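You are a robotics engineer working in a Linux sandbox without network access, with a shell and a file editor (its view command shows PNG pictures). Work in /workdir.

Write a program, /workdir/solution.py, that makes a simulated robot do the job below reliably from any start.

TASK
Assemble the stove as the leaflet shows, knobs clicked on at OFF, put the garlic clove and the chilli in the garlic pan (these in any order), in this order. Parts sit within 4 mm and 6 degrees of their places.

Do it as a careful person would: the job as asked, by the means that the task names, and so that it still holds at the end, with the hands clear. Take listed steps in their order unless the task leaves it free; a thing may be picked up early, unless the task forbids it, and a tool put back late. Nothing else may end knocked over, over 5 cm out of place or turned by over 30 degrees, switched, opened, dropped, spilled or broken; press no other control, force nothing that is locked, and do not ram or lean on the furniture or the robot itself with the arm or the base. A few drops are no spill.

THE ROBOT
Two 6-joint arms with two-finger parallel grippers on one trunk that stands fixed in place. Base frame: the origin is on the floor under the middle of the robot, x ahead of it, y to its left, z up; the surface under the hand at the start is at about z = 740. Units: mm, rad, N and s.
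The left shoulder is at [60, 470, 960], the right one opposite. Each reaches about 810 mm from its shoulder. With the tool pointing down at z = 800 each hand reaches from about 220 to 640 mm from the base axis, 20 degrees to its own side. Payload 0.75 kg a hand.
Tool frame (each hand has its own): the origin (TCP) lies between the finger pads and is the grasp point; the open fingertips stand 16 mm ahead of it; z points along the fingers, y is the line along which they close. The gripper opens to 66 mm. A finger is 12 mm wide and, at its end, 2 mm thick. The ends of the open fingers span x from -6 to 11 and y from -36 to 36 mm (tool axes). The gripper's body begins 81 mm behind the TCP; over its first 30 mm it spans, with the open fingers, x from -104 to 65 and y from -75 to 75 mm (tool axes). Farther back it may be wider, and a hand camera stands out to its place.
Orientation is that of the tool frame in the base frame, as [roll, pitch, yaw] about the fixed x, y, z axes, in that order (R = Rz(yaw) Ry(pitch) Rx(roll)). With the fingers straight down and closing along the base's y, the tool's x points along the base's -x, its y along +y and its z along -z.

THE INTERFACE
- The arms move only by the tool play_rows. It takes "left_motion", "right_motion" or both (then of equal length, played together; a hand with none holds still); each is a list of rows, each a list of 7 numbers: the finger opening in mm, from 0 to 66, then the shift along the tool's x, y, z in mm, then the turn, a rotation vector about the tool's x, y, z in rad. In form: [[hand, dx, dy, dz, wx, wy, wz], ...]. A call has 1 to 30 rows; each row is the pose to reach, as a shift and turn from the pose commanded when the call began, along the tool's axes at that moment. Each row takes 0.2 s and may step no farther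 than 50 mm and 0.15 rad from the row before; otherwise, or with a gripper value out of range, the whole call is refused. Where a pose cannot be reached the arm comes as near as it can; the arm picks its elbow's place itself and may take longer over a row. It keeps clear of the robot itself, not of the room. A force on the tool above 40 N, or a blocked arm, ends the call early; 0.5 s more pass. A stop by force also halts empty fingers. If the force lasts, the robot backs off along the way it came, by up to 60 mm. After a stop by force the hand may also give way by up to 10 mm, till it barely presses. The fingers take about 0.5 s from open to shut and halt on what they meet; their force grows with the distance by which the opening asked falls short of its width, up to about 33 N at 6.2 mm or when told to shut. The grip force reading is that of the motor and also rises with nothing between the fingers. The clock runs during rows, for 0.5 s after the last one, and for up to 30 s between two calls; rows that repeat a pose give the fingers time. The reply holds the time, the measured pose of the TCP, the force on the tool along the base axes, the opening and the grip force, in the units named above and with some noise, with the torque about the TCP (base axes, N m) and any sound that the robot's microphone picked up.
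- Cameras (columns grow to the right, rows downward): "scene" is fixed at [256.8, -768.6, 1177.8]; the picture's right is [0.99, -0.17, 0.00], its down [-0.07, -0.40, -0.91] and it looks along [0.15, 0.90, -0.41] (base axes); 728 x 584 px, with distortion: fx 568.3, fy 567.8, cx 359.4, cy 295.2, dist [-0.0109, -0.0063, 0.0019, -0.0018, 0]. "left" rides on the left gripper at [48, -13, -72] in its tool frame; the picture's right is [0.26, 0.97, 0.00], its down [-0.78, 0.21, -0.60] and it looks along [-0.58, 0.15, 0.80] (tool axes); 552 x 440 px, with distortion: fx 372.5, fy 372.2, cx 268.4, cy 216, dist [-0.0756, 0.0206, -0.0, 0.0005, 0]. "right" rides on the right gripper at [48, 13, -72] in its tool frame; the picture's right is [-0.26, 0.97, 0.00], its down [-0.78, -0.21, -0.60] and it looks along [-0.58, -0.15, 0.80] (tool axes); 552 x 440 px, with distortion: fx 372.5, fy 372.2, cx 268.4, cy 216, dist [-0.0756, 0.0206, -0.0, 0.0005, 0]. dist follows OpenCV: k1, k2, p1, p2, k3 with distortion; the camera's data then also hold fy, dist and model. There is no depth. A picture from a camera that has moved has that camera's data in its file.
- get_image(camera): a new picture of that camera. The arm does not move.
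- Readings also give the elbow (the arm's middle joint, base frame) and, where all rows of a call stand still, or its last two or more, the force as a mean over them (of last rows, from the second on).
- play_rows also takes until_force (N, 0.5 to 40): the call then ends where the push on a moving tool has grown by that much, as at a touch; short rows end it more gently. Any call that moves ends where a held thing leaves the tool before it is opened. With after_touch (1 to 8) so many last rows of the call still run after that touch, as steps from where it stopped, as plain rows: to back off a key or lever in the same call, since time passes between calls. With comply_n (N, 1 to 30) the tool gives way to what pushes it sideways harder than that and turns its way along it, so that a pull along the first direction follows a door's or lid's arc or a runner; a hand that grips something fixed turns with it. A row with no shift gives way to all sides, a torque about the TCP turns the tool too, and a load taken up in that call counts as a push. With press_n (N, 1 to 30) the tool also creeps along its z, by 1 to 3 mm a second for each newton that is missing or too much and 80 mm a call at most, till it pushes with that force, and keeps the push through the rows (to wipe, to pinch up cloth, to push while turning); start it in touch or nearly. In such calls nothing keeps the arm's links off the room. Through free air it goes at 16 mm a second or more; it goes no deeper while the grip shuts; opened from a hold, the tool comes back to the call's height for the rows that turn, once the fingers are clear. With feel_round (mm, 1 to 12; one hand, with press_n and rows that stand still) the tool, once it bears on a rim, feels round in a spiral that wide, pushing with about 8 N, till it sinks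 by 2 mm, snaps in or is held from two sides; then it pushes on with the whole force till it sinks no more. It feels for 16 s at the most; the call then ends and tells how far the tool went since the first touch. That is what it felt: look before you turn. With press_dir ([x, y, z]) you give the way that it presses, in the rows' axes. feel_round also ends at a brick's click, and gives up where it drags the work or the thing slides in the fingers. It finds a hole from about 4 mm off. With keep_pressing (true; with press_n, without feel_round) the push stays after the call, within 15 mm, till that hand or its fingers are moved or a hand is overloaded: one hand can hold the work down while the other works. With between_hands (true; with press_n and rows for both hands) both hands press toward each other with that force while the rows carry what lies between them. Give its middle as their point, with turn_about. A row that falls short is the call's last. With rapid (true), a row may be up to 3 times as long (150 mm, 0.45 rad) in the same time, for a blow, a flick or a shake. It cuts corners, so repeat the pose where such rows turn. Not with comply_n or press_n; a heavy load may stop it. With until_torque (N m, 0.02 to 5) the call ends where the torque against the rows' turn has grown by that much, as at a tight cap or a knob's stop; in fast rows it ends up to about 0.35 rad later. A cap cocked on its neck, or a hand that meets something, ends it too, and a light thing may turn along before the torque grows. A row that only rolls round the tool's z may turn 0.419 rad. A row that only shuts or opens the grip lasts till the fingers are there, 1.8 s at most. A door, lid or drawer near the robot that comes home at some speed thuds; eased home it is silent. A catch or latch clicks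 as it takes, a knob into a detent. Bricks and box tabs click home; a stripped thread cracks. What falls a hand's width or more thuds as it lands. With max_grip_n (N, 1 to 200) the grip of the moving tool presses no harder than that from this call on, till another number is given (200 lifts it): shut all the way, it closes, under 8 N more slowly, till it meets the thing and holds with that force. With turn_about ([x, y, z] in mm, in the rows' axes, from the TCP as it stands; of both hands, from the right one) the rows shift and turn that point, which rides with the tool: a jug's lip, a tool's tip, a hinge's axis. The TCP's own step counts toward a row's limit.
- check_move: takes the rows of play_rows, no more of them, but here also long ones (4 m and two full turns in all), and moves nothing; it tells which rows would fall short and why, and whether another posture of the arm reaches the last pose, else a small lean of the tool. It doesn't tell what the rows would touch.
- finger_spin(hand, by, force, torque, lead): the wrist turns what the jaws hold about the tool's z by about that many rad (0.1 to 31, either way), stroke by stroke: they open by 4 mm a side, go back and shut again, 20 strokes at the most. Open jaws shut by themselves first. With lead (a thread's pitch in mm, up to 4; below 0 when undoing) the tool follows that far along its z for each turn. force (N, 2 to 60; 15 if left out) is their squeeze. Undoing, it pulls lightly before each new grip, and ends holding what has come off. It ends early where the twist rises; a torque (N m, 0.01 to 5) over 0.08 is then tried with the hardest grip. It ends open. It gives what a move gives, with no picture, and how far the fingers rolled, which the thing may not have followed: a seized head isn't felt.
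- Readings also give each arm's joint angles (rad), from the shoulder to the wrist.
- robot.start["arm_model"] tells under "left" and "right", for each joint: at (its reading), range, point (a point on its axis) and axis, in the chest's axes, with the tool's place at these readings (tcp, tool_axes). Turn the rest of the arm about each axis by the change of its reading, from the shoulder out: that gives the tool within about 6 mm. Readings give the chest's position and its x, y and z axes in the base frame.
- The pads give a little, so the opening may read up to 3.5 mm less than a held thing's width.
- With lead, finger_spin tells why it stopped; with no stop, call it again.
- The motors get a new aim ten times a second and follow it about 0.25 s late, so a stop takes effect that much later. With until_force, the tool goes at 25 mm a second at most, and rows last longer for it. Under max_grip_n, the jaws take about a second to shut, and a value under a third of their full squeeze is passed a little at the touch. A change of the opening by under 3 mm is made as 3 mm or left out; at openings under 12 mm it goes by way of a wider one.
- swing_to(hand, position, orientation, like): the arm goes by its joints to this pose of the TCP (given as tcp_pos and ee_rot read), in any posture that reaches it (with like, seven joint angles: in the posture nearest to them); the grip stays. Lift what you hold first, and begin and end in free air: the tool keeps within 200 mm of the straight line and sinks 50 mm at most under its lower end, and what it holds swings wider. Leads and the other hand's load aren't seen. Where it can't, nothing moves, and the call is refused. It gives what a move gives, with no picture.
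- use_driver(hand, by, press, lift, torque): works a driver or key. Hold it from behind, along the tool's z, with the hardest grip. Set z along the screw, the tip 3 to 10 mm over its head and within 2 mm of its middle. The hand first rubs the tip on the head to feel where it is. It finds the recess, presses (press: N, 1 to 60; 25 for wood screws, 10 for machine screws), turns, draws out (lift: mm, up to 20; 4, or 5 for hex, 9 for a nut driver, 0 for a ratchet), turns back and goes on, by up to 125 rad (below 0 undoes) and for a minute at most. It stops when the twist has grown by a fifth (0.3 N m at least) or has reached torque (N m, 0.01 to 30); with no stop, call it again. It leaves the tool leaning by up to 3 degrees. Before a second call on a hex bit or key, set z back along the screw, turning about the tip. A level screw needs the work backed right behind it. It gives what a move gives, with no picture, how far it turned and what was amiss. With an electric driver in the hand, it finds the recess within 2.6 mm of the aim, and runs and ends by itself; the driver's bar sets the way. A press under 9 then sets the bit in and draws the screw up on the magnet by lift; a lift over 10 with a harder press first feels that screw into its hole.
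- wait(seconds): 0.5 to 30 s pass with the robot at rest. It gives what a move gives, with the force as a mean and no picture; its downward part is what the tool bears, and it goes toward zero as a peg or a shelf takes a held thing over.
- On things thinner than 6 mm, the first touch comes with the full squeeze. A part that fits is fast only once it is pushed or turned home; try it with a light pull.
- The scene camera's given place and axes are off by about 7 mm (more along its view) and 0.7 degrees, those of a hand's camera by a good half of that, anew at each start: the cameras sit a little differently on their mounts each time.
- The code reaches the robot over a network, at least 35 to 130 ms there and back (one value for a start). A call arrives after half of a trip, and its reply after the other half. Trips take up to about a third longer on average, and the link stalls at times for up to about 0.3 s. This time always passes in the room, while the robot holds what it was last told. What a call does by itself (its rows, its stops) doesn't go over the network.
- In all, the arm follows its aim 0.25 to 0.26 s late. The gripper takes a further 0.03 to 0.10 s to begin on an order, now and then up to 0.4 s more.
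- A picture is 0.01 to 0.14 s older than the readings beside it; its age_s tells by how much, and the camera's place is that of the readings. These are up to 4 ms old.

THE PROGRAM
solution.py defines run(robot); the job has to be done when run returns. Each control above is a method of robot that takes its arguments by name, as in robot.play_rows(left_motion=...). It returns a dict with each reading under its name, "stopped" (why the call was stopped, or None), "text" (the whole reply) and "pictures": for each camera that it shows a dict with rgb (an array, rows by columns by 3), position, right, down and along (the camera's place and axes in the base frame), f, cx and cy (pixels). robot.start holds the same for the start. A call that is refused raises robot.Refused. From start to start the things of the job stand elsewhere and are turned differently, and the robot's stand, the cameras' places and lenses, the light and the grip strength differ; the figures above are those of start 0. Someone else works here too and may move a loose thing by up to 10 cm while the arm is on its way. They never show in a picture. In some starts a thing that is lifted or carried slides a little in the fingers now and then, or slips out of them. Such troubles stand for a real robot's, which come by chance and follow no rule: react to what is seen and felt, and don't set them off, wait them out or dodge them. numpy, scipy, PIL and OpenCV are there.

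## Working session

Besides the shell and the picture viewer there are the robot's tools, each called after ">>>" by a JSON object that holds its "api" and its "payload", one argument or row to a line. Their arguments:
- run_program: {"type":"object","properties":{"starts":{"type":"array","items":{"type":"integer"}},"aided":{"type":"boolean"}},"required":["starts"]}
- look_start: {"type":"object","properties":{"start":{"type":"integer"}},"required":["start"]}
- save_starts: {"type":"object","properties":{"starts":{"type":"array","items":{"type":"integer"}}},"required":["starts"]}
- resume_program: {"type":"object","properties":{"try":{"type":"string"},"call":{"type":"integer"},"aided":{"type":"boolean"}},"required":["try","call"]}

Start 0 reads:
clock: 0.0
left_tcp_pos: [341.3, 89.5, 981.6]
left_ee_rot: [3.122, -0.014, 3.138]
left_contact_force: [-0.1, 0.4, 0.2]
left_ft_torque: [0.08, -0.04, -0.01]
left_gripper_width: 66.0
left_grasp_force: 0.2
left_joint angles: [0.934, 0.429, 0.0, 1.23, 0.0, 1.506, 0.929]
left_elbow: [167.0, 325.9, 1208.0]
right_tcp_pos: [324.0, -141.1, 1009.0]
right_ee_rot: [-3.126, -0.014, -3.136]
right_contact_force: [0.3, 0.0, 0.4]
right_ft_torque: [0.02, -0.01, 0.03]
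right_gripper_width: 66.0
right_grasp_force: 0.1
right_joint angles: [0.894, 0.234, 0.0, 1.435, 0.002, 1.496, 0.888]
right_elbow: [140.0, -371.0, 1237.8]
chest position: [0.0, 0.1, 960.0]
chest axes: [[1.0, 0.0, 0.0], [0.0, 1.0, 0.0], [0.0, 0.0, 1.0]]
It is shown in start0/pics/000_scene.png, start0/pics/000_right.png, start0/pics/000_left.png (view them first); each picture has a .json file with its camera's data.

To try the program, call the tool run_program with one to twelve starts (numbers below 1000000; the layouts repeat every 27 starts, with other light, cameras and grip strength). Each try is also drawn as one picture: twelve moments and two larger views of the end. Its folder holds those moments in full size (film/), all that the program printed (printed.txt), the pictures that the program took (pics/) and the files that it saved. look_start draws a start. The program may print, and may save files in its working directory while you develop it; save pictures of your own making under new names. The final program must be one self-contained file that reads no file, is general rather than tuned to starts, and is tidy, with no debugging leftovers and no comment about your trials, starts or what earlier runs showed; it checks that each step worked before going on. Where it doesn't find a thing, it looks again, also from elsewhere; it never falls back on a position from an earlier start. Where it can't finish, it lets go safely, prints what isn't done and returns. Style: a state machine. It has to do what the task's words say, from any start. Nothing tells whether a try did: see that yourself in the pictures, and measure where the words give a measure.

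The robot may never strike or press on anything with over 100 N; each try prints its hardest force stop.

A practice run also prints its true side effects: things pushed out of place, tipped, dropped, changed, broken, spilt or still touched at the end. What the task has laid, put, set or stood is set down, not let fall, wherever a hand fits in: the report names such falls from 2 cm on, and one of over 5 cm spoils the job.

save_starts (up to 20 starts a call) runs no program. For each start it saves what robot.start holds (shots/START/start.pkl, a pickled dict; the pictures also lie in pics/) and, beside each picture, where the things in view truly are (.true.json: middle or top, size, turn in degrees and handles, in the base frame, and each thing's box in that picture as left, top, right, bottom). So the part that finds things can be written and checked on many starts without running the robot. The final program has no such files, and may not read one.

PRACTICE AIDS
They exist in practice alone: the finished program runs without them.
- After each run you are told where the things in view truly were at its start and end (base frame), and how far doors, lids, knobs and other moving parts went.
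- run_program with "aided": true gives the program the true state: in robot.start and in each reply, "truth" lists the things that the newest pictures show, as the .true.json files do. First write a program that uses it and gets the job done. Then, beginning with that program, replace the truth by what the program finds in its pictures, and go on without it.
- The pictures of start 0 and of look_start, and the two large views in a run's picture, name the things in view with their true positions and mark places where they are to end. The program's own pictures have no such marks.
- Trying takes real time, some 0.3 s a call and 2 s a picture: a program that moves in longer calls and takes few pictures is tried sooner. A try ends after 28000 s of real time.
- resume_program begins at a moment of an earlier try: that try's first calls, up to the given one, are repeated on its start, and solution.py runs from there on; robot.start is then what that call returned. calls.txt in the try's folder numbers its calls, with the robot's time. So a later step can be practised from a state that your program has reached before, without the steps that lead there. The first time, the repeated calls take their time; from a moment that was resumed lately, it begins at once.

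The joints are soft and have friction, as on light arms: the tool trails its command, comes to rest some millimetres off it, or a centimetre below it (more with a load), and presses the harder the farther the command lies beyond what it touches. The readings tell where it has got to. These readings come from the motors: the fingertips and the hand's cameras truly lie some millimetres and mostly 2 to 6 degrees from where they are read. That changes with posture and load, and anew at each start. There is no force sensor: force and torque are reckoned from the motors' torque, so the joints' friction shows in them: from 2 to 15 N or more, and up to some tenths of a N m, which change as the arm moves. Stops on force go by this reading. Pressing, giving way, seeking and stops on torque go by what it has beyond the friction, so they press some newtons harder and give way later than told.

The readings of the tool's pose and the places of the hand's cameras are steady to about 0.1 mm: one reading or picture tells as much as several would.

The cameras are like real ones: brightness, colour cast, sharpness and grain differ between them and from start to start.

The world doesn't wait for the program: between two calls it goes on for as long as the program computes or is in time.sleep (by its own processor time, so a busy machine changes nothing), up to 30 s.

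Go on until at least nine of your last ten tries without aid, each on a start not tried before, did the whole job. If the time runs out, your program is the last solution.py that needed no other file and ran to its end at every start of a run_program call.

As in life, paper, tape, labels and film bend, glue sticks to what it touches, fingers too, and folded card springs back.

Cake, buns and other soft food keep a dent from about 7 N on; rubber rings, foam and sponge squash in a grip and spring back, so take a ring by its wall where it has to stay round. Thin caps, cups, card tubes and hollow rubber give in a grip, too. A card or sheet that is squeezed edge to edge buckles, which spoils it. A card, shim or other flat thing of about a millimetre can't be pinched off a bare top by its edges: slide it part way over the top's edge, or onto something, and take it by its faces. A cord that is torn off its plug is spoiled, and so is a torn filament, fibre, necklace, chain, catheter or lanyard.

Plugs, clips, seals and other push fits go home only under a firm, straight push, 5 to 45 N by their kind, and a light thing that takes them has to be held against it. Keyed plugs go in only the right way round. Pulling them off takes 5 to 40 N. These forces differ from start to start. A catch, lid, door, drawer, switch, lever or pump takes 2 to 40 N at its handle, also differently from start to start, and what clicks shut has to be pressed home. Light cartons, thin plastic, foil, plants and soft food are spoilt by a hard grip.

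```bash
cd /workdir; ls -laR . | head -50; for f in start0/pics/*.json; do echo $f; cat $f; echo; done; nproc; free -g; python3 -c "import cv2, scipy, numpy, sys; print(cv2.__version__, scipy.__version__, numpy.__version__, sys.version)"
```

```text
.:
total 16
drwxr-xr-x  4 agent agent 4096 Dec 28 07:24 .
drwxr-xr-x 22 root  root  4096 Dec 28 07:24 ..
drwxr-xr-x  2 agent agent 4096 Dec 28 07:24 pics
drwxr-xr-x  3 agent agent 4096 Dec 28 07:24 start0

./pics:
total 8
drwxr-xr-x 2 agent agent 4096 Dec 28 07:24 .
drwxr-xr-x 4 agent agent 4096 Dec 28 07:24 ..

./start0:
total 12
drwxr-xr-x 3 agent agent 4096 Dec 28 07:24 .
drwxr-xr-x 4 agent agent 4096 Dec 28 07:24 ..
drwxr-xr-x 2 agent agent 4096 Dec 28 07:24 pics

./start0/pics:
total 1328
drwxr-xr-x 2 agent agent   4096 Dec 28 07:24 .
drwxr-xr-x 3 agent agent   4096 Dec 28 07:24 ..
-rw-r--r-- 1 agent agent    268 Jan  1  1970 000_left.json
-rw-r--r-- 1 agent agent 319470 Jan  1  1970 000_left.png
-rw-r--r-- 1 agent agent    273 Jan  1  1970 000_right.json
-rw-r--r-- 1 agent agent 402555 Jan  1  1970 000_right.png
-rw-r--r-- 1 agent agent    275 Jan  1  1970 000_scene.json
-rw-r--r-- 1 agent agent 613622 Jan  1  1970 000_scene.png
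start0/pics/000_left.json
{"position": [294.6, 76.4, 1055.2], "right": [-0.2536, 0.9671, 0.021], "down": [0.7833, 0.1926, 0.591], "along": [0.5676, 0.1665, -0.8064], "f": 372.5, "cx": 268.4, "cy": 216.0, "fy": 372.2, "dist": [-0.0756, 0.0206, -0.0, 0.0005, 0], "model": "radial", "age_s": 0.05}
start0/pics/000_right.json
{"position": [275.7, -127.4, 1081.8], "right": [0.2502, 0.968, -0.018], "down": [0.7844, -0.1917, 0.5899], "along": [0.5676, -0.1616, -0.8073], "f": 372.5, "cx": 268.4, "cy": 216.0, "fy": 372.2, "dist": [-0.0756, 0.0206, -0.0, 0.0005, 0], "model": "radial", "age_s": 0.026}
start0/pics/000_scene.json
{"position": [256.8, -768.6, 1177.8], "right": [0.9858, -0.1678, 0.0], "down": [-0.0688, -0.4044, -0.912], "along": [0.153, 0.8991, -0.4102], "f": 568.3, "cx": 359.4, "cy": 295.2, "fy": 567.8, "dist": [-0.0109, -0.0063, 0.0019, -0.0018, 0], "model": "radial", "age_s": 0.074}
2
               total        used        free      shared  buff/cache   available
Mem:               3           0           3           0           0           3
Swap:              0           0           0
4.12.0 1.16.1 2.3.5 3.13.15 (main, Aug  5 2026, 12:25:43) [GCC 15.3.0]
```

View /workdir/start0/pics/000_scene.png

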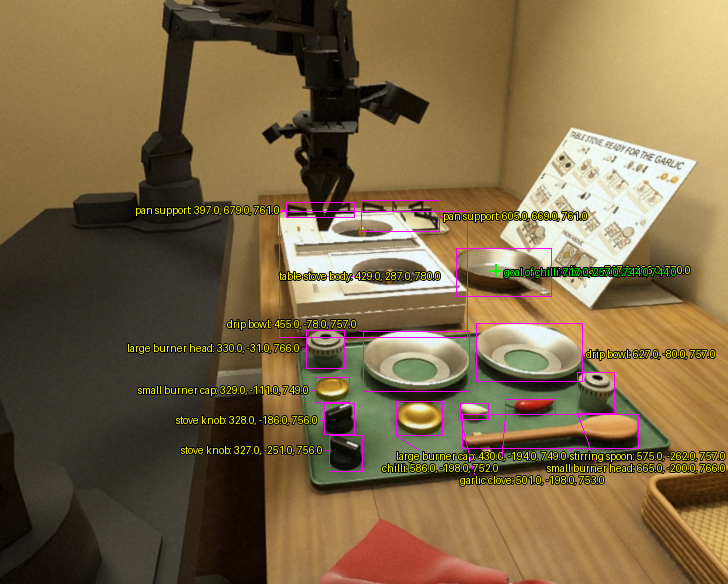

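View /workdir/start0/pics/000_right.png

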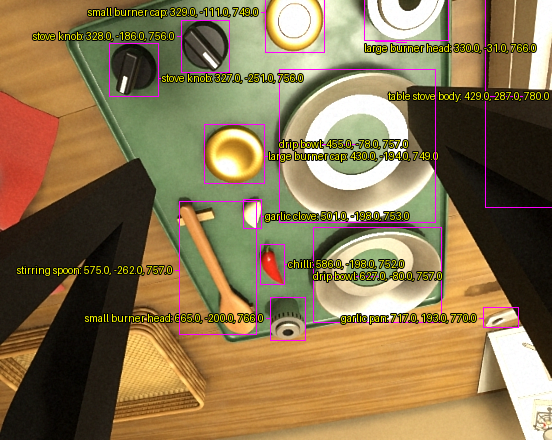

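View /workdir/start0/pics/000_left.png

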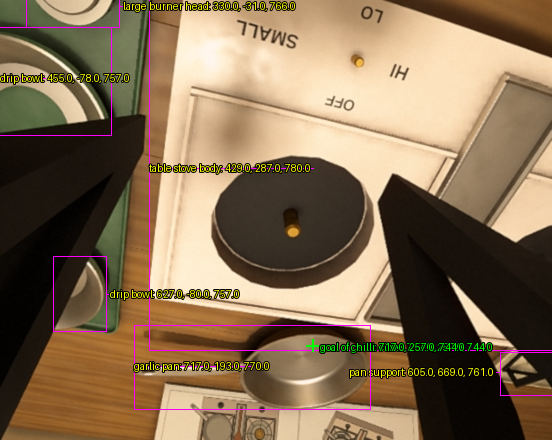

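>>> {"api": "save_starts", "payload": {
  "starts": [0,1,2,3,4,5,6,7,8,9,10,11,12,13]
}}

```text
shots/0: start.pkl, pics/000_scene.true.json, pics/000_right.true.json, pics/000_left.true.json
shots/1: start.pkl, pics/000_scene.true.json, pics/000_right.true.json, pics/000_left.true.json
shots/2: start.pkl, pics/000_scene.true.json, pics/000_right.true.json, pics/000_left.true.json
shots/3: start.pkl, pics/000_scene.true.json, pics/000_right.true.json, pics/000_left.true.json
shots/4: start.pkl, pics/000_scene.true.json, pics/000_right.true.json, pics/000_left.true.json
shots/5: start.pkl, pics/000_scene.true.json, pics/000_right.true.json, pics/000_left.true.json
shots/6: start.pkl, pics/000_scene.true.json, pics/000_right.true.json, pics/000_left.true.json
shots/7: start.pkl, pics/000_scene.true.json, pics/000_right.true.json, pics/000_left.true.json
shots/8: start.pkl, pics/000_scene.true.json, pics/000_right.true.json, pics/000_left.true.json
shots/9: start.pkl, pics/000_scene.true.json, pics/000_right.true.json, pics/000_left.true.json
shots/10: start.pkl, pics/000_scene.true.json, pics/000_right.true.json, pics/000_left.true.json
shots/11: start.pkl, pics/000_scene.true.json, pics/000_right.true.json, pics/000_left.true.json
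shots/12: start.pkl, pics/000_scene.true.json, pics/000_right.true.json, pics/000_left.true.json
shots/13: start.pkl, pics/000_scene.true.json, pics/000_right.true.json, pics/000_left.true.json
```

>>> {"api": "save_starts", "payload": {
  "starts": [14,15,16,17,18,19,20,21,22,23,24,25,26]
}}

```text
shots/14: start.pkl, pics/000_scene.true.json, pics/000_right.true.json, pics/000_left.true.json
shots/15: start.pkl, pics/000_scene.true.json, pics/000_right.true.json, pics/000_left.true.json
shots/16: start.pkl, pics/000_scene.true.json, pics/000_right.true.json, pics/000_left.true.json
shots/17: start.pkl, pics/000_scene.true.json, pics/000_right.true.json, pics/000_left.true.json
shots/18: start.pkl, pics/000_scene.true.json, pics/000_right.true.json, pics/000_left.true.json
shots/19: start.pkl, pics/000_scene.true.json, pics/000_right.true.json, pics/000_left.true.json
shots/20: start.pkl, pics/000_scene.true.json, pics/000_right.true.json, pics/000_left.true.json
shots/21: start.pkl, pics/000_scene.true.json, pics/000_right.true.json, pics/000_left.true.json
shots/22: start.pkl, pics/000_scene.true.json, pics/000_right.true.json, pics/000_left.true.json
shots/23: start.pkl, pics/000_scene.true.json, pics/000_right.true.json, pics/000_left.true.json
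shots/24: start.pkl, pics/000_scene.true.json, pics/000_right.true.json, pics/000_left.true.json
shots/25: start.pkl, pics/000_scene.true.json, pics/000_right.true.json, pics/000_left.true.json
shots/26: start.pkl, pics/000_scene.true.json, pics/000_right.true.json, pics/000_left.true.json
```

```bash
cd /workdir; ls shots/0 shots/0/pics; cat shots/0/pics/000_scene.true.json; echo; python3 -c "
import pickle
s=pickle.load(open('shots/0/start.pkl','rb'))
for k,v in s.items():
    if k=='pictures':
        for c,p in v.items(): print(c,{a:(b.shape if a=='rgb' else b) for a,b in p.items()})
    else: print(k,':',v)
"
```

```text
shots/0:
pics
start.pkl

shots/0/pics:
000_left.json
000_left.png
000_left.true.json
000_right.json
000_right.png
000_right.true.json
000_scene.json
000_scene.png
000_scene.true.json
{"time_s": 0.0, "things": [{"name": "table stove body", "centre": [429.0, 287.0, 780.0], "size": [480.0, 280.0, 81.0], "yaw": -89.0, "tilt": 0, "foot_top_z": [740.0, 821.0], "box": [279, 211, 467, 337]}, {"name": "drip bowl", "centre": [627.0, -80.0, 757.0], "size": [152.0, 152.0, 27.0], "yaw": -91.0, "tilt": 0, "foot_top_z": [744.0, 771.0], "box": [476, 323, 582, 381]}, {"name": "large burner head", "centre": [330.0, -31.0, 766.0], "size": [56.0, 56.0, 44.0], "yaw": -91.0, "tilt": 0, "foot_top_z": [744.0, 787.0], "box": [306, 330, 344, 368]}, {"name": "large burner cap", "centre": [430.0, -194.0, 749.0], "size": [58.0, 58.0, 11.0], "yaw": -91.0, "tilt": 0, "foot_top_z": [744.0, 755.0], "box": [396, 401, 442, 435]}, {"name": "pan support", "centre": [605.0, 669.0, 761.0], "size": [182.0, 182.0, 34.0], "yaw": -93.0, "tilt": 0, "foot_top_z": [744.0, 778.0], "box": [361, 200, 439, 231]}, {"name": "drip bowl", "centre": [455.0, -78.0, 757.0], "size": [152.0, 152.0, 27.0],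 "yaw": -91.0, "tilt": 0, "foot_top_z": [744.0, 771.0], "box": [363, 331, 469, 391]}, {"name": "small burner head", "centre": [665.0, -200.0, 766.0], "size": [44.0, 44.0, 44.0], "yaw": -91.0, "tilt": 0, "foot_top_z": [744.0, 787.0], "box": [577, 372, 614, 413]}, {"name": "small burner cap", "centre": [329.0, -111.0, 749.0], "size": [46.0, 46.0, 11.0], "yaw": -91.0, "tilt": 0, "foot_top_z": [744.0, 755.0], "box": [315, 377, 349, 402]}, {"name": "pan support", "centre": [397.0, 679.0, 761.0], "size": [182.0, 182.0, 34.0], "yaw": -93.0, "tilt": 0, "foot_top_z": [744.0, 778.0], "box": [286, 202, 354, 217]}, {"name": "stirring spoon", "centre": [575.0, -262.0, 757.0], "size": [44.0, 219.0, 11.0], "yaw": -91.0, "tilt": 0, "foot_top_z": [752.0, 763.0], "box": [462, 414, 638, 448]}, {"name": "garlic pan", "centre": [717.0, 193.0, 770.0], "size": [302.0, 174.0, 60.0], "yaw": -91.0, "tilt": 0, "foot_top_z": [740.0, 800.0], "handles": [[716.0, 107.0, 786.0]], "box": [456, 248, 551, 296]}, {"name": "stove knob", "centre": [328.0, -186.0, 756.0], "size": [38.0, 38.0, 25.0], "yaw": -66.0, "tilt": 0, "foot_top_z": [744.0, 769.0], "box": [324, 403, 354, 434]}, {"name": "stove knob", "centre": [327.0, -251.0, 756.0], "size": [38.0, 38.0, 25.0], "yaw": -131.0, "tilt": 0, "foot_top_z": [744.0, 769.0], "box": [329, 435, 362, 471]}, {"name": "garlic clove", "centre": [501.0, -198.0, 753.0], "size": [35.0, 20.0, 18.0], "yaw": -21.0, "tilt": 0, "foot_top_z": [744.0, 762.0], "box": [460, 403, 488, 419]}, {"name": "pan", "top": [717.0, 257.0, 744.0], "size": [96.0, 96.0], "yaw": -91.0}, {"name": "chilli", "centre": [586.0, -198.0, 752.0], "size": [58.0, 20.0, 17.0], "yaw": 4.0, "tilt": 0, "foot_top_z": [744.0, 761.0], "box": [505, 399, 555, 414]}]}
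stopped : None
text : clock: 0.0
left_tcp_pos: [341.3, 89.5, 981.6]
left_ee_rot: [3.122, -0.014, 3.138]
left_contact_force: [-0.1, 0.4, 0.2]
left_ft_torque: [0.08, -0.04, -0.01]
left_gripper_width: 66.0
left_grasp_force: 0.2
left_joint angles: [0.934, 0.429, 0.0, 1.23, 0.0, 1.506, 0.929]
left_elbow: [167.0, 325.9, 1208.0]
right_tcp_pos: [324.0, -141.1, 1009.0]
right_ee_rot: [-3.126, -0.014, -3.136]
right_contact_force: [0.3, 0.0, 0.4]
right_ft_torque: [0.02, -0.01, 0.03]
right_gripper_width: 66.0
right_grasp_force: 0.1
right_joint angles: [0.894, 0.234, 0.0, 1.435, 0.002, 1.496, 0.888]
right_elbow: [140.0, -371.0, 1237.8]
chest position: [0.0, 0.1, 960.0]
chest axes: [[1.0, 0.0, 0.0], [0.0, 1.0, 0.0], [0.0, 0.0, 1.0]]
clock : 0.0
left_tcp_pos : [341.3, 89.5, 981.6]
left_ee_rot : [3.122, -0.014, 3.138]
left_contact_force : [-0.1, 0.4, 0.2]
left_ft_torque : [0.08, -0.04, -0.01]
left_gripper_width : 66.0
left_grasp_force : 0.2
left_joint angles : [0.934, 0.429, 0.0, 1.23, 0.0, 1.506, 0.929]
left_elbow : [167.0, 325.9, 1208.0]
right_tcp_pos : [324.0, -141.1, 1009.0]
right_ee_rot : [-3.126, -0.014, -3.136]
right_contact_force : [0.3, 0.0, 0.4]
right_ft_torque : [0.02, -0.01, 0.03]
right_gripper_width : 66.0
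right_grasp_force : 0.1
right_joint angles : [0.894, 0.234, 0.0, 1.435, 0.002, 1.496, 0.888]
right_elbow : [140.0, -371.0, 1237.8]
chest position : [0.0, 0.1, 960.0]
chest axes : [[1.0, 0.0, 0.0], [0.0, 1.0, 0.0], [0.0, 0.0, 1.0]]
scene {'position': array([ 256.8, -768.6, 1177.8]), 'right': array([ 0.9858, -0.1678,  0.    ]), 'down': array([-0.0688, -0.4044, -0.912 ]), 'along': array([ 0.153 ,  0.8991, -0.4102]), 'f': 568.3, 'cx': 359.4, 'cy': 295.2, 'fy': 567.8, 'dist': array([-0.0109, -0.0063,  0.0019, -0.0018,  0.    ]), 'model': 'radial', 'age_s': 0.074, 'rgb': (584, 728, 3)}
right {'position': array([ 275.7, -127.4, 1081.8]), 'right': array([ 0.2502,  0.968 , -0.018 ]), 'down': array([ 0.7844, -0.1917,  0.5899]), 'along': array([ 0.5676, -0.1616, -0.8073]), 'f': 372.5, 'cx': 268.4, 'cy': 216.0, 'fy': 372.2, 'dist': array([-0.0756,  0.0206, -0.    ,  0.0005,  0.    ]), 'model': 'radial', 'age_s': 0.026, 'rgb': (440, 552, 3)}
left {'position': array([ 294.6,   76.4, 1055.2]), 'right': array([-0.2536,  0.9671,  0.021 ]), 'down': array([0.7833, 0.1926, 0.591 ]), 'along': array([ 0.5676,  0.1665, -0.8064]), 'f': 372.5, 'cx': 268.4, 'cy': 216.0, 'fy': 372.2, 'dist': array([-0.0756,  0.0206, -0.    ,  0.0005,  0.    ]), 'model': 'radial', 'age_s': 0.05, 'rgb': (440, 552, 3)}
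arm_model : {'left': {'at': [0.93375, 0.42935, 0.0, 1.23011, 0.0007, 1.5057, 0.92939], 'range': [[-3.05433, 3.05433], [-1.81514, 1.22173], [0.0, 0.0], [0.03491, 3.10669], [-3.05433, 3.05433], [-1.8326, 2.19911], [-3.05433, 3.05433]], 'point': [[60.0, 470.0, -48.0], [60.0, 470.0, 0.0], [60.0, 470.0, 0.0], [166.5, 326.1, 248.0], [285.0, 165.9, 230.2], [344.3, 85.9, 221.4], [342.7, 87.8, 116.7]], 'axis': [[0.0, 0.0, -1.0], [0.8038, 0.5948, 0.0], [0.0, 0.0, 0.0], [0.8038, 0.5948, 0.0], [-0.5925, 0.8007, 0.0886], [0.8038, 0.5949, -0.0007], [0.0146, -0.0186, 0.9997]], 'slides': [False, False, False, False, False, False, False], 'tcp': [341.4, 89.6, 21.7], 'tool_axes': [[-0.9999, 0.0034, 0.0138], [0.0036, 0.9998, 0.0185], [-0.0138, 0.0186, -0.9997]]}, 'right': {'at': [0.89378, 0.23422, 0.0, 1.43414, 0.00209, 1.49505, 0.8882], 'range': [[-3.05433, 3.05433], [-1.81514, 1.22173], [0.0, 0.0], [0.03491, 3.10669], [-3.05433, 3.05433], [-1.8326, 2.19911], [-3.05433, 3.05433]], 'point': [[60.0, -470.0, -48.1], [60.0, -470.0, 0.0], [60.0, -470.0, 0.0], [139.9, -370.6, 278.0], [264.6, -215.4, 258.5], [326.9, -137.9, 248.8], [325.3, -139.5, 144.1]], 'axis': [[0.0, 0.0, 1.0], [-0.7795, 0.6264, 0.0], [0.0, 0.0, 0.0], [-0.7795, 0.6264, 0.0], [0.6234, 0.7758, -0.0973], [-0.7794, 0.6266, 0.0021], [-0.0152, -0.0156, -0.9998]], 'slides': [False, False, False, False, False, False, False], 'tcp': [324.0, -141.0, 49.1], 'tool_axes': [[-0.9999, -0.0046, 0.0145], [-0.0049, 0.9999, -0.0155], [-0.0144, -0.0156, -0.9998]]}}
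```

```bash
cd /workdir; mkdir -p tools view; cat > tools/mont.py <<'E'
import sys, cv2, numpy as np
def mont(ims, cols, scale=1.0):
    ims=[cv2.resize(i,None,fx=scale,fy=scale,interpolation=cv2.INTER_AREA if scale<1 else cv2.INTER_CUBIC) for i in ims]
    h=max(i.shape[0] for i in ims); w=max(i.shape[1] for i in ims)
    rows=(len(ims)+cols-1)//cols
    out=np.zeros((rows*h,cols*w,3),np.uint8)
    for k,i in enumerate(ims):
        out[k//cols*h:k//cols*h+i.shape[0],k%cols*w:k%cols*w+i.shape[1]]=i
    return out
if __name__=='__main__':
    out,cols,scale=sys.argv[1],int(sys.argv[2]),float(sys.argv[3])
    ims=[]
    for f in sys.argv[4:]:
        i=cv2.imread(f); cv2.putText(i,f[-28:],(4,14),0,0.5,(255,255,0),1); ims.append(i)
    cv2.imwrite(out,mont(ims,cols,scale))
E
python3 tools/mont.py view/a.png 3 0.75 shots/{0,1,2,3,4,5,6,7,8}/pics/000_scene.png
python3 - <<'E'
import json,glob
for s in range(27):
    th={}
    for c in ['scene','left','right']:
        for t in json.load(open(f'/workdir/shots/{s}/pics/000_{c}.true.json'))['things']:
            th[(t['name'],tuple(t.get('centre',t.get('top'))))]=t
    print(s, ' | '.join(f"{n.replace('burner ','').replace('table stove ','')} {int(c[0])},{int(c[1])},{int(c[2])} y{int(t['yaw'])}" for (n,c),t in sorted(th.items())))
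E
```

```text
0 chilli 586,-198,752 y4 | drip bowl 455,-78,757 y-91 | drip bowl 627,-80,757 y-91 | garlic clove 501,-198,753 y-21 | garlic pan 717,193,770 y-91 | large cap 430,-194,749 y-91 | large head 330,-31,766 y-91 | pan 717,257,744 y-91 | pan support 397,679,761 y-93 | pan support 605,669,761 y-93 | small cap 329,-111,749 y-91 | small head 665,-200,766 y-91 | stirring spoon 575,-262,757 y-91 | stove knob 327,-251,756 y-131 | stove knob 328,-186,756 y-66 | body 429,287,780 y-89
1 chilli 591,-294,752 y5 | drip bowl 458,-175,757 y-90 | drip bowl 630,-175,757 y-90 | garlic clove 506,-295,753 y-20 | garlic pan 706,193,770 y-90 | large cap 435,-292,749 y-90 | large head 333,-130,766 y-90 | pan 705,257,744 y-90 | pan support 402,583,761 y-90 | pan support 610,584,761 y-90 | small cap 333,-210,749 y-90 | small head 670,-295,766 y-90 | stirring spoon 581,-358,757 y-90 | stove knob 333,-350,756 y-130 | stove knob 333,-285,756 y-65 | body 411,182,780 y-94
2 chilli 541,-244,752 y5 | drip bowl 408,-125,757 y-90 | drip bowl 580,-125,757 y-90 | garlic clove 456,-245,753 y-20 | garlic pan 662,205,770 y-91 | large cap 385,-242,749 y-90 | large head 283,-80,766 y-90 | pan 663,269,744 y-91 | pan support 357,632,761 y-94 | pan support 564,619,761 y-94 | small cap 283,-160,749 y-90 | small head 620,-245,766 y-90 | stirring spoon 531,-308,757 y-90 | stove knob 283,-300,756 y-130 | stove knob 283,-235,756 y-65 | body 367,240,780 y-90
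3 chilli 537,-255,752 y1 | drip bowl 413,-128,757 y-94 | drip bowl 584,-139,757 y-94 | garlic clove 452,-250,753 y-24 | garlic pan 660,176,770 y-90 | large cap 382,-243,749 y-94 | large head 291,-74,766 y-94 | pan 660,240,744 y-90 | pan support 343,633,761 y-89 | pan support 551,636,761 y-89 | small cap 286,-154,749 y-94 | small head 616,-262,766 y-94 | stirring spoon 522,-319,757 y-94 | stove knob 276,-294,756 y-134 | stove knob 281,-229,756 y-69 | body 397,248,780 y-94
4 chilli 591,-193,752 y5 | drip bowl 458,-75,757 y-90 | drip bowl 630,-75,757 y-90 | garlic clove 506,-195,753 y-20 | garlic pan 710,226,770 y-90 | large cap 435,-192,749 y-90 | large head 333,-30,766 y-90 | pan 710,290,744 y-90 | pan support 394,679,761 y-94 | pan support 601,665,761 y-94 | small cap 333,-110,749 y-90 | small head 670,-195,766 y-90 | stirring spoon 581,-258,757 y-90 | stove knob 333,-250,756 y-130 | stove knob 333,-185,756 y-65 | body 463,279,780 y-91
5 chilli 591,-194,752 y5 | drip bowl 458,-75,757 y-90 | drip bowl 630,-75,757 y-90 | garlic clove 506,-195,753 y-20 | garlic pan 707,223,770 y-90 | large cap 435,-192,749 y-90 | large head 333,-30,766 y-90 | pan 708,287,744 y-90 | pan support 398,682,761 y-90 | pan support 606,682,761 y-90 | small cap 333,-110,749 y-90 | small head 670,-195,766 y-90 | stirring spoon 581,-258,757 y-90 | stove knob 333,-250,756 y-130 | stove knob 333,-185,756 y-65 | body 450,289,780 y-87
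6 chilli 541,-243,752 y5 | drip bowl 408,-125,757 y-90 | drip bowl 580,-125,757 y-90 | garlic clove 456,-245,753 y-20 | garlic pan 659,187,770 y-93 | large cap 385,-242,749 y-90 | large head 283,-80,766 y-90 | pan 662,251,744 y-93 | pan support 351,630,761 y-90 | pan support 553,615,761 y88 | small cap 283,-160,749 y-90 | small head 620,-245,766 y-90 | stirring spoon 531,-308,757 y-90 | stove knob 283,-300,756 y-130 | stove knob 283,-235,756 y-65 | body 385,251,780 y-89
7 chilli 583,-207,752 y1 | drip bowl 459,-79,757 y-94 | drip bowl 631,-91,757 y-94 | garlic clove 498,-202,753 y-24 | garlic pan 714,210,770 y-89 | large cap 428,-194,749 y-94 | large head 338,-25,766 y-94 | pan 713,274,744 y-89 | pan support 401,681,761 y-91 | pan support 609,678,761 y-91 | small cap 332,-105,749 y-94 | small head 662,-214,766 y-94 | stirring spoon 568,-270,757 y-94 | stove knob 322,-244,756 y-134 | stove knob 327,-180,756 y-69 | body 411,294,780 y-95
8 chilli 589,-196,752 y4 | drip bowl 459,-75,757 y-91 | drip bowl 631,-79,757 y-91 | garlic clove 504,-196,753 y-21 | garlic pan 706,204,770 y-89 | large cap 434,-192,749 y-91 | large head 335,-28,766 y-91 | pan 705,268,744 y-89 | pan support 400,662,761 y-91 | pan support 608,659,761 y-91 | small cap 333,-108,749 y-91 | small head 669,-199,766 y-91 | stirring spoon 578,-261,757 y-91 | stove knob 331,-248,756 y-131 | stove knob 332,-183,756 y-66 | body 415,281,780 y-88
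9 chilli 589,-195,752 y6 | drip bowl 455,-77,757 y-89 | drip bowl 627,-76,757 y-89 | garlic clove 504,-197,753 y-19 | garlic pan 710,226,770 y-90 | large cap 433,-194,749 y-89 | large head 330,-33,766 y-89 | pan 710,290,744 y-90 | pan support 396,675,761 y-88 | pan support 604,684,761 y-88 | small cap 331,-113,749 y-89 | small head 669,-195,766 y-89 | stirring spoon 580,-259,757 y-89 | stove knob 331,-188,756 y-64 | stove knob 332,-253,756 y-129 | body 443,282,780 y-86
10 chilli 541,-144,752 y5 | drip bowl 408,-25,757 y-90 | drip bowl 580,-25,757 y-90 | garlic clove 456,-145,753 y-20 | garlic pan 665,241,770 y-89 | large cap 385,-142,749 y-90 | large head 283,20,766 y-90 | pan 664,305,744 y-89 | pan support 344,705,761 y-91 | pan support 552,701,761 y-91 | small cap 283,-60,749 y-90 | small head 620,-145,766 y-90 | stirring spoon 531,-208,757 y-90 | stove knob 283,-200,756 y-130 | stove knob 283,-135,756 y-65 | body 408,325,780 y-91
11 chilli 591,-193,752 y5 | drip bowl 458,-75,757 y-90 | drip bowl 630,-75,757 y-90 | garlic clove 506,-195,753 y-20 | garlic pan 708,214,770 y-91 | large cap 435,-192,749 y-90 | large head 333,-30,766 y-90 | pan 709,278,744 y-91 | pan support 403,662,761 y-92 | pan support 611,653,761 y-92 | small cap 333,-110,749 y-90 | small head 670,-195,766 y-90 | stirring spoon 581,-258,757 y-90 | stove knob 333,-250,756 y-130 | stove knob 333,-185,756 y-65 | body 429,275,780 y-91
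12 chilli 541,-244,752 y5 | drip bowl 408,-125,757 y-90 | drip bowl 580,-125,757 y-90 | garlic clove 456,-245,753 y-20 | garlic pan 659,186,770 y-89 | large cap 385,-242,749 y-90 | large head 283,-80,766 y-90 | pan 657,250,744 y-89 | pan support 355,619,761 y-93 | pan support 563,610,761 y-93 | small cap 283,-160,749 y-90 | small head 620,-245,766 y-90 | stirring spoon 531,-308,757 y-90 | stove knob 283,-300,756 y-130 | stove knob 283,-235,756 y-65 | body 359,227,780 y-91
13 chilli 585,-311,752 y2 | drip bowl 459,-185,757 y-93 | drip bowl 631,-195,757 y-93 | garlic clove 500,-307,753 y-23 | garlic pan 709,134,770 y-86 | large cap 429,-300,749 y-93 | large head 337,-133,766 y-93 | pan 704,198,744 y-86 | pan support 403,581,761 y-91 | pan support 611,577,761 y-91 | small cap 332,-213,749 y-93 | small head 664,-317,766 y-93 | stirring spoon 571,-375,757 y-93 | stove knob 324,-352,756 y-133 | stove knob 328,-287,756 y-68 | body 434,195,780 y-87
14 chilli 589,-214,752 y2 | drip bowl 463,-89,757 y-93 | drip bowl 634,-98,757 y-93 | garlic clove 504,-211,753 y-23 | garlic pan 710,230,770 y-94 | large cap 433,-205,749 y-93 | large head 340,-37,766 y-93 | pan 715,294,744 y-94 | pan support 398,652,761 y-90 | pan support 606,653,761 y-90 | small cap 336,-117,749 y-93 | small head 668,-220,766 y-93 | stirring spoon 575,-278,757 y-93 | stove knob 329,-257,756 y-133 | stove knob 332,-192,756 y-68 | body 409,279,780 y-91
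15 chilli 594,-228,752 y5 | drip bowl 461,-109,757 y-90 | drip bowl 633,-109,757 y-90 | garlic clove 508,-229,753 y-20 | garlic pan 707,241,770 y-90 | large cap 438,-226,749 y-90 | large head 336,-64,766 y-90 | pan 707,305,744 y-90 | pan support 404,687,761 y-92 | pan support 612,678,761 y-92 | small cap 336,-144,749 y-90 | small head 673,-229,766 y-90 | stirring spoon 583,-292,757 y-90 | stove knob 336,-284,756 y-130 | stove knob 336,-219,756 y-65 | body 460,276,780 y-91
16 chilli 541,-243,752 y5 | drip bowl 408,-125,757 y-90 | drip bowl 580,-125,757 y-90 | garlic clove 456,-245,753 y-20 | garlic pan 663,149,770 y-88 | large cap 385,-242,749 y-90 | large head 283,-80,766 y-90 | pan 660,213,744 y-88 | pan support 340,622,761 y-86 | pan support 548,637,761 y-86 | small cap 283,-160,749 y-90 | small head 620,-245,766 y-90 | stirring spoon 531,-308,757 y-90 | stove knob 283,-300,756 y-130 | stove knob 283,-235,756 y-65 | body 409,231,780 y-89
17 chilli 588,-211,752 y2 | drip bowl 461,-86,757 y-93 | drip bowl 633,-95,757 y-93 | garlic clove 502,-208,753 y-23 | garlic pan 705,242,770 y-91 | large cap 432,-202,749 y-93 | large head 339,-35,766 y-93 | pan 706,306,744 y-91 | pan support 399,693,761 y-92 | pan support 607,684,761 y-92 | small cap 334,-115,749 y-93 | small head 667,-217,766 y-93 | stirring spoon 574,-275,757 y-93 | stove knob 327,-255,756 y-133 | stove knob 331,-190,756 y-68 | body 442,302,780 y-89
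18 chilli 541,-344,752 y5 | drip bowl 408,-225,757 y-90 | drip bowl 580,-225,757 y-90 | garlic clove 456,-345,753 y-20 | garlic pan 663,57,770 y-92 | large cap 385,-342,749 y-90 | large head 283,-180,766 y-90 | pan 665,121,744 y-92 | pan support 353,543,761 y-93 | pan support 561,532,761 y-93 | small cap 283,-260,749 y-90 | small head 620,-345,766 y-90 | stirring spoon 531,-408,757 y-90 | stove knob 283,-400,756 y-130 | stove knob 283,-335,756 y-65 | body 373,140,780 y-84
19 chilli 582,-209,752 y1 | drip bowl 457,-82,757 y-94 | drip bowl 628,-93,757 y-94 | garlic clove 496,-205,753 y-24 | garlic pan 709,250,770 y-94 | large cap 426,-198,749 y-94 | large head 335,-29,766 y-94 | pan 713,314,744 y-94 | pan support 390,692,761 y-95 | pan support 597,675,761 y-95 | small cap 330,-109,749 y-94 | small head 661,-216,766 y-94 | stirring spoon 567,-273,757 y-94 | stove knob 321,-249,756 y-134 | stove knob 325,-184,756 y-69 | body 432,283,780 y-89
20 chilli 535,-308,752 y3 | drip bowl 405,-186,757 y-92 | drip bowl 577,-190,757 y-92 | garlic clove 449,-307,753 y-22 | garlic pan 663,113,770 y-93 | large cap 379,-302,749 y-92 | large head 281,-137,766 y-92 | pan 666,177,744 y-93 | pan support 351,580,761 y-90 | pan support 559,580,761 y-90 | small cap 279,-217,749 y-92 | small head 614,-311,766 y-92 | stirring spoon 523,-372,757 y-92 | stove knob 275,-357,756 y-132 | stove knob 277,-292,756 y-67 | body 404,174,780 y-91
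21 chilli 584,-310,752 y2 | drip bowl 458,-184,757 y-93 | drip bowl 630,-194,757 y-93 | garlic clove 498,-306,753 y-23 | garlic pan 702,163,770 y-95 | large cap 428,-299,749 y-93 | large head 336,-131,766 y-93 | pan 708,227,744 y-95 | pan support 389,586,761 y-92 | pan support 597,580,761 y-92 | small cap 331,-211,749 y-93 | small head 663,-316,766 y-93 | stirring spoon 569,-374,757 y-93 | stove knob 323,-351,756 y-133 | stove knob 327,-286,756 y-68 | body 407,200,780 y-92
22 chilli 591,-194,752 y5 | drip bowl 458,-75,757 y-90 | drip bowl 630,-75,757 y-90 | garlic clove 506,-195,753 y-20 | garlic pan 710,226,770 y-90 | large cap 435,-192,749 y-90 | large head 333,-30,766 y-90 | pan 710,290,744 y-90 | pan support 401,680,761 y-90 | pan support 609,680,761 y-90 | small cap 333,-110,749 y-90 | small head 670,-195,766 y-90 | stirring spoon 581,-258,757 y-90 | stove knob 333,-250,756 y-130 | stove knob 333,-185,756 y-65 | body 411,298,780 y-87
23 chilli 588,-152,752 y3 | drip bowl 459,-29,757 y-92 | drip bowl 631,-35,757 y-92 | garlic clove 502,-151,753 y-22 | garlic pan 707,249,770 y89 | large cap 432,-146,749 y-92 | large head 335,20,766 y-92 | pan 706,185,744 y89 | pan support 401,730,761 y-90 | pan support 609,730,761 y-90 | small cap 333,-60,749 y-92 | small head 667,-156,766 y-92 | stirring spoon 575,-216,757 y-92 | stove knob 328,-200,756 y-132 | stove knob 330,-135,756 y-67 | body 437,345,780 y-86
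24 chilli 541,-194,752 y5 | drip bowl 408,-75,757 y-90 | drip bowl 580,-75,757 y-90 | garlic clove 456,-195,753 y-20 | garlic pan 659,229,770 y-91 | large cap 385,-192,749 y-90 | large head 283,-30,766 y-90 | pan 661,293,744 y-91 | pan support 343,679,761 y-90 | pan support 551,679,761 y-90 | small cap 283,-110,749 y-90 | small head 620,-195,766 y-90 | stirring spoon 531,-258,757 y-90 | stove knob 283,-250,756 y-130 | stove knob 283,-185,756 y-65 | body 362,301,780 y-91
25 chilli 590,-289,752 y4 | drip bowl 459,-169,757 y-91 | drip bowl 631,-171,757 y-91 | garlic clove 505,-290,753 y-21 | garlic pan 711,166,770 y-87 | large cap 434,-286,749 y-91 | large head 334,-123,766 y-91 | pan 708,229,744 y-87 | pan support 401,580,761 y-90 | pan support 609,580,761 y-90 | small cap 333,-203,749 y-91 | small head 669,-292,766 y-91 | stirring spoon 579,-354,757 y-91 | stove knob 332,-343,756 y-131 | stove knob 332,-278,756 y-66 | body 417,206,780 y-91
26 chilli 587,-205,752 y2 | drip bowl 460,-79,757 y-93 | drip bowl 632,-88,757 y-93 | garlic clove 502,-202,753 y-23 | garlic pan 710,228,770 y-93 | large cap 432,-195,749 y-93 | large head 338,-28,766 y-93 | pan 713,292,744 y-93 | pan support 402,688,761 y-92 | pan support 610,679,761 y-92 | small cap 334,-108,749 y-93 | small head 666,-210,766 y-93 | stirring spoon 574,-268,757 y-93 | stove knob 327,-248,756 y-133 | stove knob 330,-183,756 y-68 | body 431,299,780 y-89
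```

View /workdir/view/a.png

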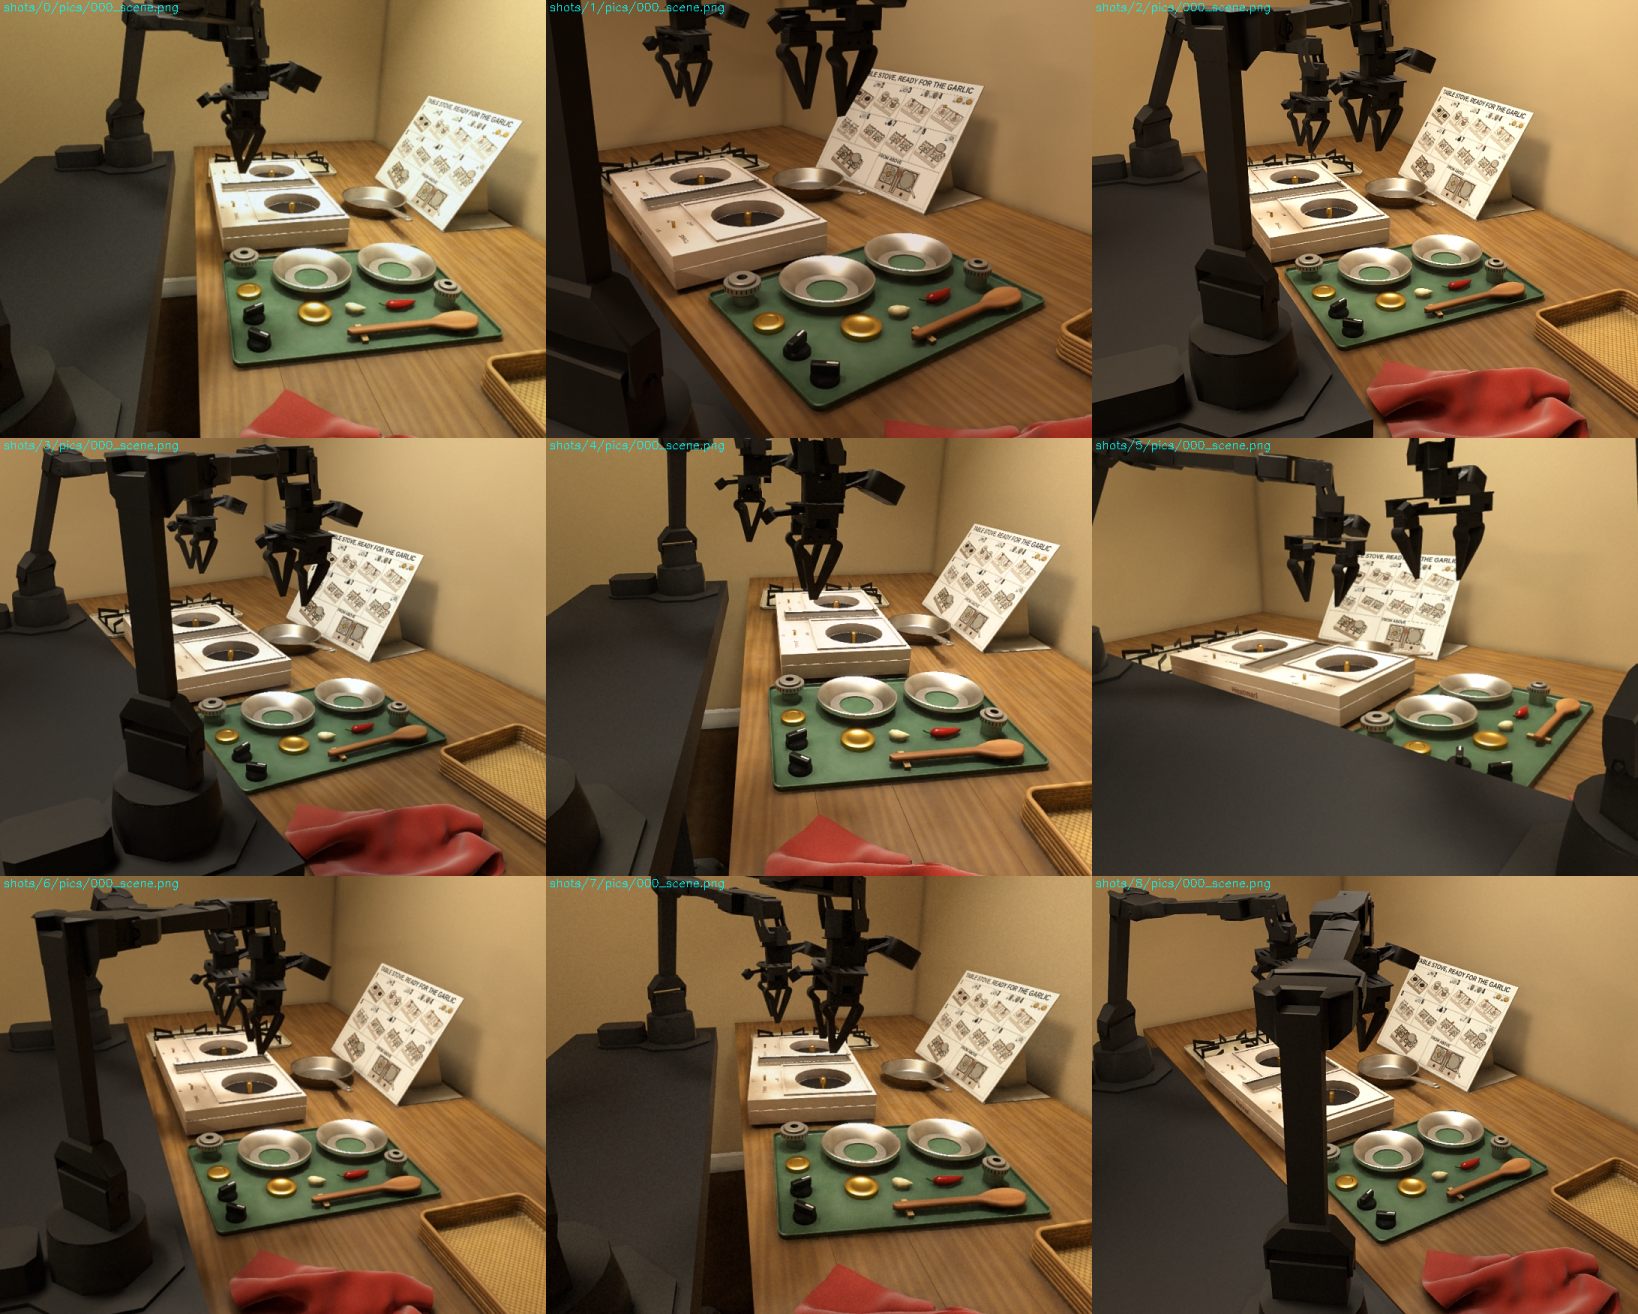

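```bash
cd /workdir; cat > tools/base.py <<'E'
import numpy as np, cv2, pickle
from scipy.spatial.transform import Rotation as Rot
np.set_printoptions(precision=3, suppress=True, linewidth=200)
def rpy(e): return Rot.from_euler('xyz', e).as_matrix()
def Rz(a): return Rot.from_rotvec([0,0,a]).as_matrix()
def Ry(a): return Rot.from_rotvec([0,a,0]).as_matrix()
def Rx(a): return Rot.from_rotvec([a,0,0]).as_matrix()
DOWN=np.diag([-1.,1,-1])
class Arm:
    def __init__(s, robot, side):
        s.r=robot; s.side=side; s.last=robot.start
        s.p=np.array(robot.start[side+'_tcp_pos'],float); s.R=rpy(robot.start[side+'_ee_rot']); s.g=66
    def rows(s,p,R,g,step=40,ast=0.13,hold=0):
        d=s.R.T@(np.array(p,float)-s.p); w=Rot.from_matrix(s.R.T@R).as_rotvec()
        n=int(max(1,np.ceil(np.linalg.norm(d)/step),np.ceil(np.linalg.norm(w)/ast)))
        return [[g]+list(d*k/n)+list(w*k/n) for k in list(range(1,n+1))+[n]*hold]
    def go(s,p,R=None,g=None,step=40,hold=0,**kw):
        R=s.R if R is None else R; g=s.g if g is None else g
        rows=s.rows(p,R,g,step,hold=hold)
        o=s.r.play_rows(**{s.side+'_motion':[[float(x) for x in r] for r in rows]},**kw)
        s.p=np.array(p,float); s.R=R; s.g=g; s.last=o
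        mp,mR=s.meas()
        print(s.side,'cmd',s.p,'err',mp-s.p,np.degrees(Rot.from_matrix(mR@R.T).as_rotvec()),'F',o[s.side+'_contact_force'],'w',o[s.side+'_gripper_width'],o['stopped'],list(o.get('pictures',{}).keys()))
        return o
    def meas(s):
        return np.array(s.last[s.side+'_tcp_pos']), rpy(s.last[s.side+'_ee_rot'])
E
cat > body.py <<'E'
def run(robot):
    L=Arm(robot,'left'); R=Arm(robot,'right')
    o=L.go([500,230,1000],Ry(-0.5)@DOWN); print(o['text']); print(o.keys())
    o=robot.get_image(camera='left'); print(o['text']); print(o.keys())
    for p in ([680,250,980],[740,250,990],[740,330,990],[740,170,990],[700,200,900],[700,300,900]):
        L.go(p,Ry(-0.45)@DOWN); robot.get_image(camera='left')
    L.go([500,300,1000],DOWN); robot.get_image(camera='left')
    for p in ([380,170,950],[380,400,950],[380,660,950],[560,660,950]):
        L.go(p,Ry(0.3)@DOWN); robot.get_image(camera='left')
    robot.get_image(camera='scene')
    for p in ([350,-50,900],[350,-200,900],[470,-200,880],[600,-200,900],[500,-80,900]):
        R.go(p,Ry(0.3)@DOWN); robot.get_image(camera='right')
E
cat tools/base.py body.py > solution.py
```

```text
(no output)
```

>>> {"api": "run_program", "payload": {
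  "starts": [0],
  "aided": true
}}

```text
start 0: the program ran to its end; ended at 28 s after 35 calls; force stops 0; side effects: none; picture: runs/003_start0/film.png
truly, at the start (base frame, mm): table stove body middle [429.0, 287.0, 780.0], turned -89.0 degrees; drip bowl middle [627.0, -80.0, 757.0], turned -91.0 degrees; large burner head middle [330.0, -31.0, 766.0], turned -91.0 degrees; large burner cap middle [430.0, -194.0, 749.0], turned -91.0 degrees; pan support middle [605.0, 669.0, 761.0], turned -93.0 degrees; drip bowl middle [455.0, -78.0, 757.0], turned -91.0 degrees; small burner head middle [665.0, -200.0, 766.0], turned -91.0 degrees; small burner cap middle [329.0, -111.0, 749.0], turned -91.0 degrees; pan support middle [397.0, 679.0, 761.0], turned -93.0 degrees; stirring spoon middle [575.0, -262.0, 757.0], turned -91.0 degrees; garlic pan middle [717.0, 193.0, 770.0], turned -91.0 degrees; stove knob middle [328.0, -186.0, 756.0], turned -66.0 degrees; stove knob middle [327.0, -251.0, 756.0], turned -131.0 degrees; garlic clove middle [501.0, -198.0, 753.0], turned -21.0 degrees; pan top [717.0, 257.0, 744.0], turned -91.0 degrees; chilli middle [586.0, -198.0, 752.0], turned 4.0 degrees
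truly, at the end (base frame, mm): table stove body middle [429.0, 287.0, 780.0], turned -89.0 degrees; drip bowl middle [627.0, -80.0, 757.0], turned -91.0 degrees; large burner head middle [330.0, -31.0, 766.0], turned -91.0 degrees; large burner cap middle [430.0, -194.0, 749.0], turned -91.0 degrees; pan support middle [605.0, 669.0, 761.0], turned -93.0 degrees; drip bowl middle [455.0, -78.0, 757.0], turned -91.0 degrees; small burner head middle [665.0, -200.0, 766.0], turned -91.0 degrees; small burner cap middle [329.0, -111.0, 749.0], turned -91.0 degrees; pan support middle [397.0, 679.0, 761.0], turned -93.0 degrees; stirring spoon middle [575.0, -262.0, 757.0], turned -91.0 degrees; garlic pan middle [717.0, 193.0, 770.0], turned -91.0 degrees; stove knob middle [328.0, -186.0, 756.0], turned -66.0 degrees; stove knob middle [327.0, -251.0, 756.0], turned -131.0 degrees; garlic clove middle [501.0, -198.0, 753.0], turned -21.0 degrees; pan top [717.0, 257.0, 744.0], turned -91.0 degrees; chilli middle [586.0, -198.0, 752.0], turned 4.0 degrees
ngles: [0.894, 0.234, 0.0, 1.433, 0.002, 1.499, 0.888]
right_elbow: [140.0, -371.0, 1237.8]
left joints allow a turn about the tool's z of: [3.665, -2.269]
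chest position: [0.0, 0.1, 960.0]
chest axes: [[1.0, 0.0, 0.0], [0.0, 1.0, 0.0], [0.0, 0.0, 1.0]]
dict_keys(['stopped', 'text', 'clock', 'left_tcp_pos', 'left_ee_rot', 'left_contact_force', 'left_ft_torque', 'left_gripper_width', 'left_grasp_force', 'left_joint angles', 'left_elbow', 'right_tcp_pos', 'right_ee_rot', 'right_contact_force', 'right_ft_torque', 'right_gripper_width', 'right_grasp_force', 'right_joint angles', 'right_elbow', "left joints allow a turn about the tool's z of", 'chest position', 'chest axes', 'truth', 'pictures'])
taken
dict_keys(['stopped', 'text', 'taken', 'truth', 'pictures'])
left cmd [680. 250. 980.] err [-8.3 -2.5  1. ] [-0.908 -0.005  0.168] F [-7.4, 1.8, -1.8] w 66.0 None []
left cmd [740. 250. 990.] err [-68.4  -2.7 -12.8] [-0.705  0.513  0.157] F [-6.4, 1.8, -0.6] w 66.0 None []
left cmd [740. 330. 990.] err [-63.5   1.5 -21.1] [-0.71   0.739  0.674] F [11.1, -2.5, 1.6] w 66.0 None []
left cmd [740. 170. 990.] err [-67.5  79.7 -13.6] [-0.654  0.858 -0.103] F [-5.4, 2.5, -0.9] w 66.0 None []
left cmd [700. 200. 900.] err [-67.5  73.4 -22.1] [-0.549  1.089 -0.293] F [7.9, -3.8, -1.9] w 66.0 None []
left cmd [700. 300. 900.] err [-67.1  75.6 -23.2] [-0.92   1.255  0.293] F [7.1, -0.9, -1.1] w 66.0 None []
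left cmd [ 500.  300. 1000.] err [-64.2  80.8 -15.6] [-0.721 -0.116  0.205] F [4.7, -1.1, 1.1] w 66.0 None []
left cmd [380. 170. 950.] err [-63.1  78.2  -6. ] [-0.97  -1.085 -0.146] F [-0.2, 0.0, 1.7] w 66.0 None []
left cmd [380. 400. 950.] err [-67.3  75.8 -14.3] [-1.236  0.114  0.418] F [3.6, 0.8, 0.5] w 66.0 None []
left cmd [380. 660. 950.] err [-69.4  71.5 -22.2] [-2.005 -0.281  0.294] F [-2.9, -1.9, -0.3] w 66.0 None []
left cmd [560. 660. 950.] err [-68.8  74.3 -23.5] [-2.     0.242 -0.098] F [-7.4, -4.8, -0.9] w 66.0 None []
right cmd [350. -50. 900.] err [-3.   0.4  1.4] [-0.471 -0.401  0.235] F [-4.4, -5.5, -1.9] w 66.0 None []
right cmd [ 350. -200.  900.] err [-0.6  1.9 -3.1] [-0.195  0.402 -0.316] F [4.0, 4.3, -1.3] w 66.0 None []
right cmd [ 470. -200.  880.] err [-2.7  1.8 -0.3] [ 0.197  0.171 -0.382] F [-6.6, -3.0, -0.6] w 66.0 None []
right cmd [ 600. -200.  900.] err [-73.5   0.8 -22. ] [-0.304  1.433  0.007] F [3.4, 2.1, -1.7] w 66.0 None []
right cmd [500. -80. 900.] err [-73.7  -0.7 -12. ] [-0.306  0.286  0.301] F [-7.7, -5.6, -0.1] w 66.0 None []
```

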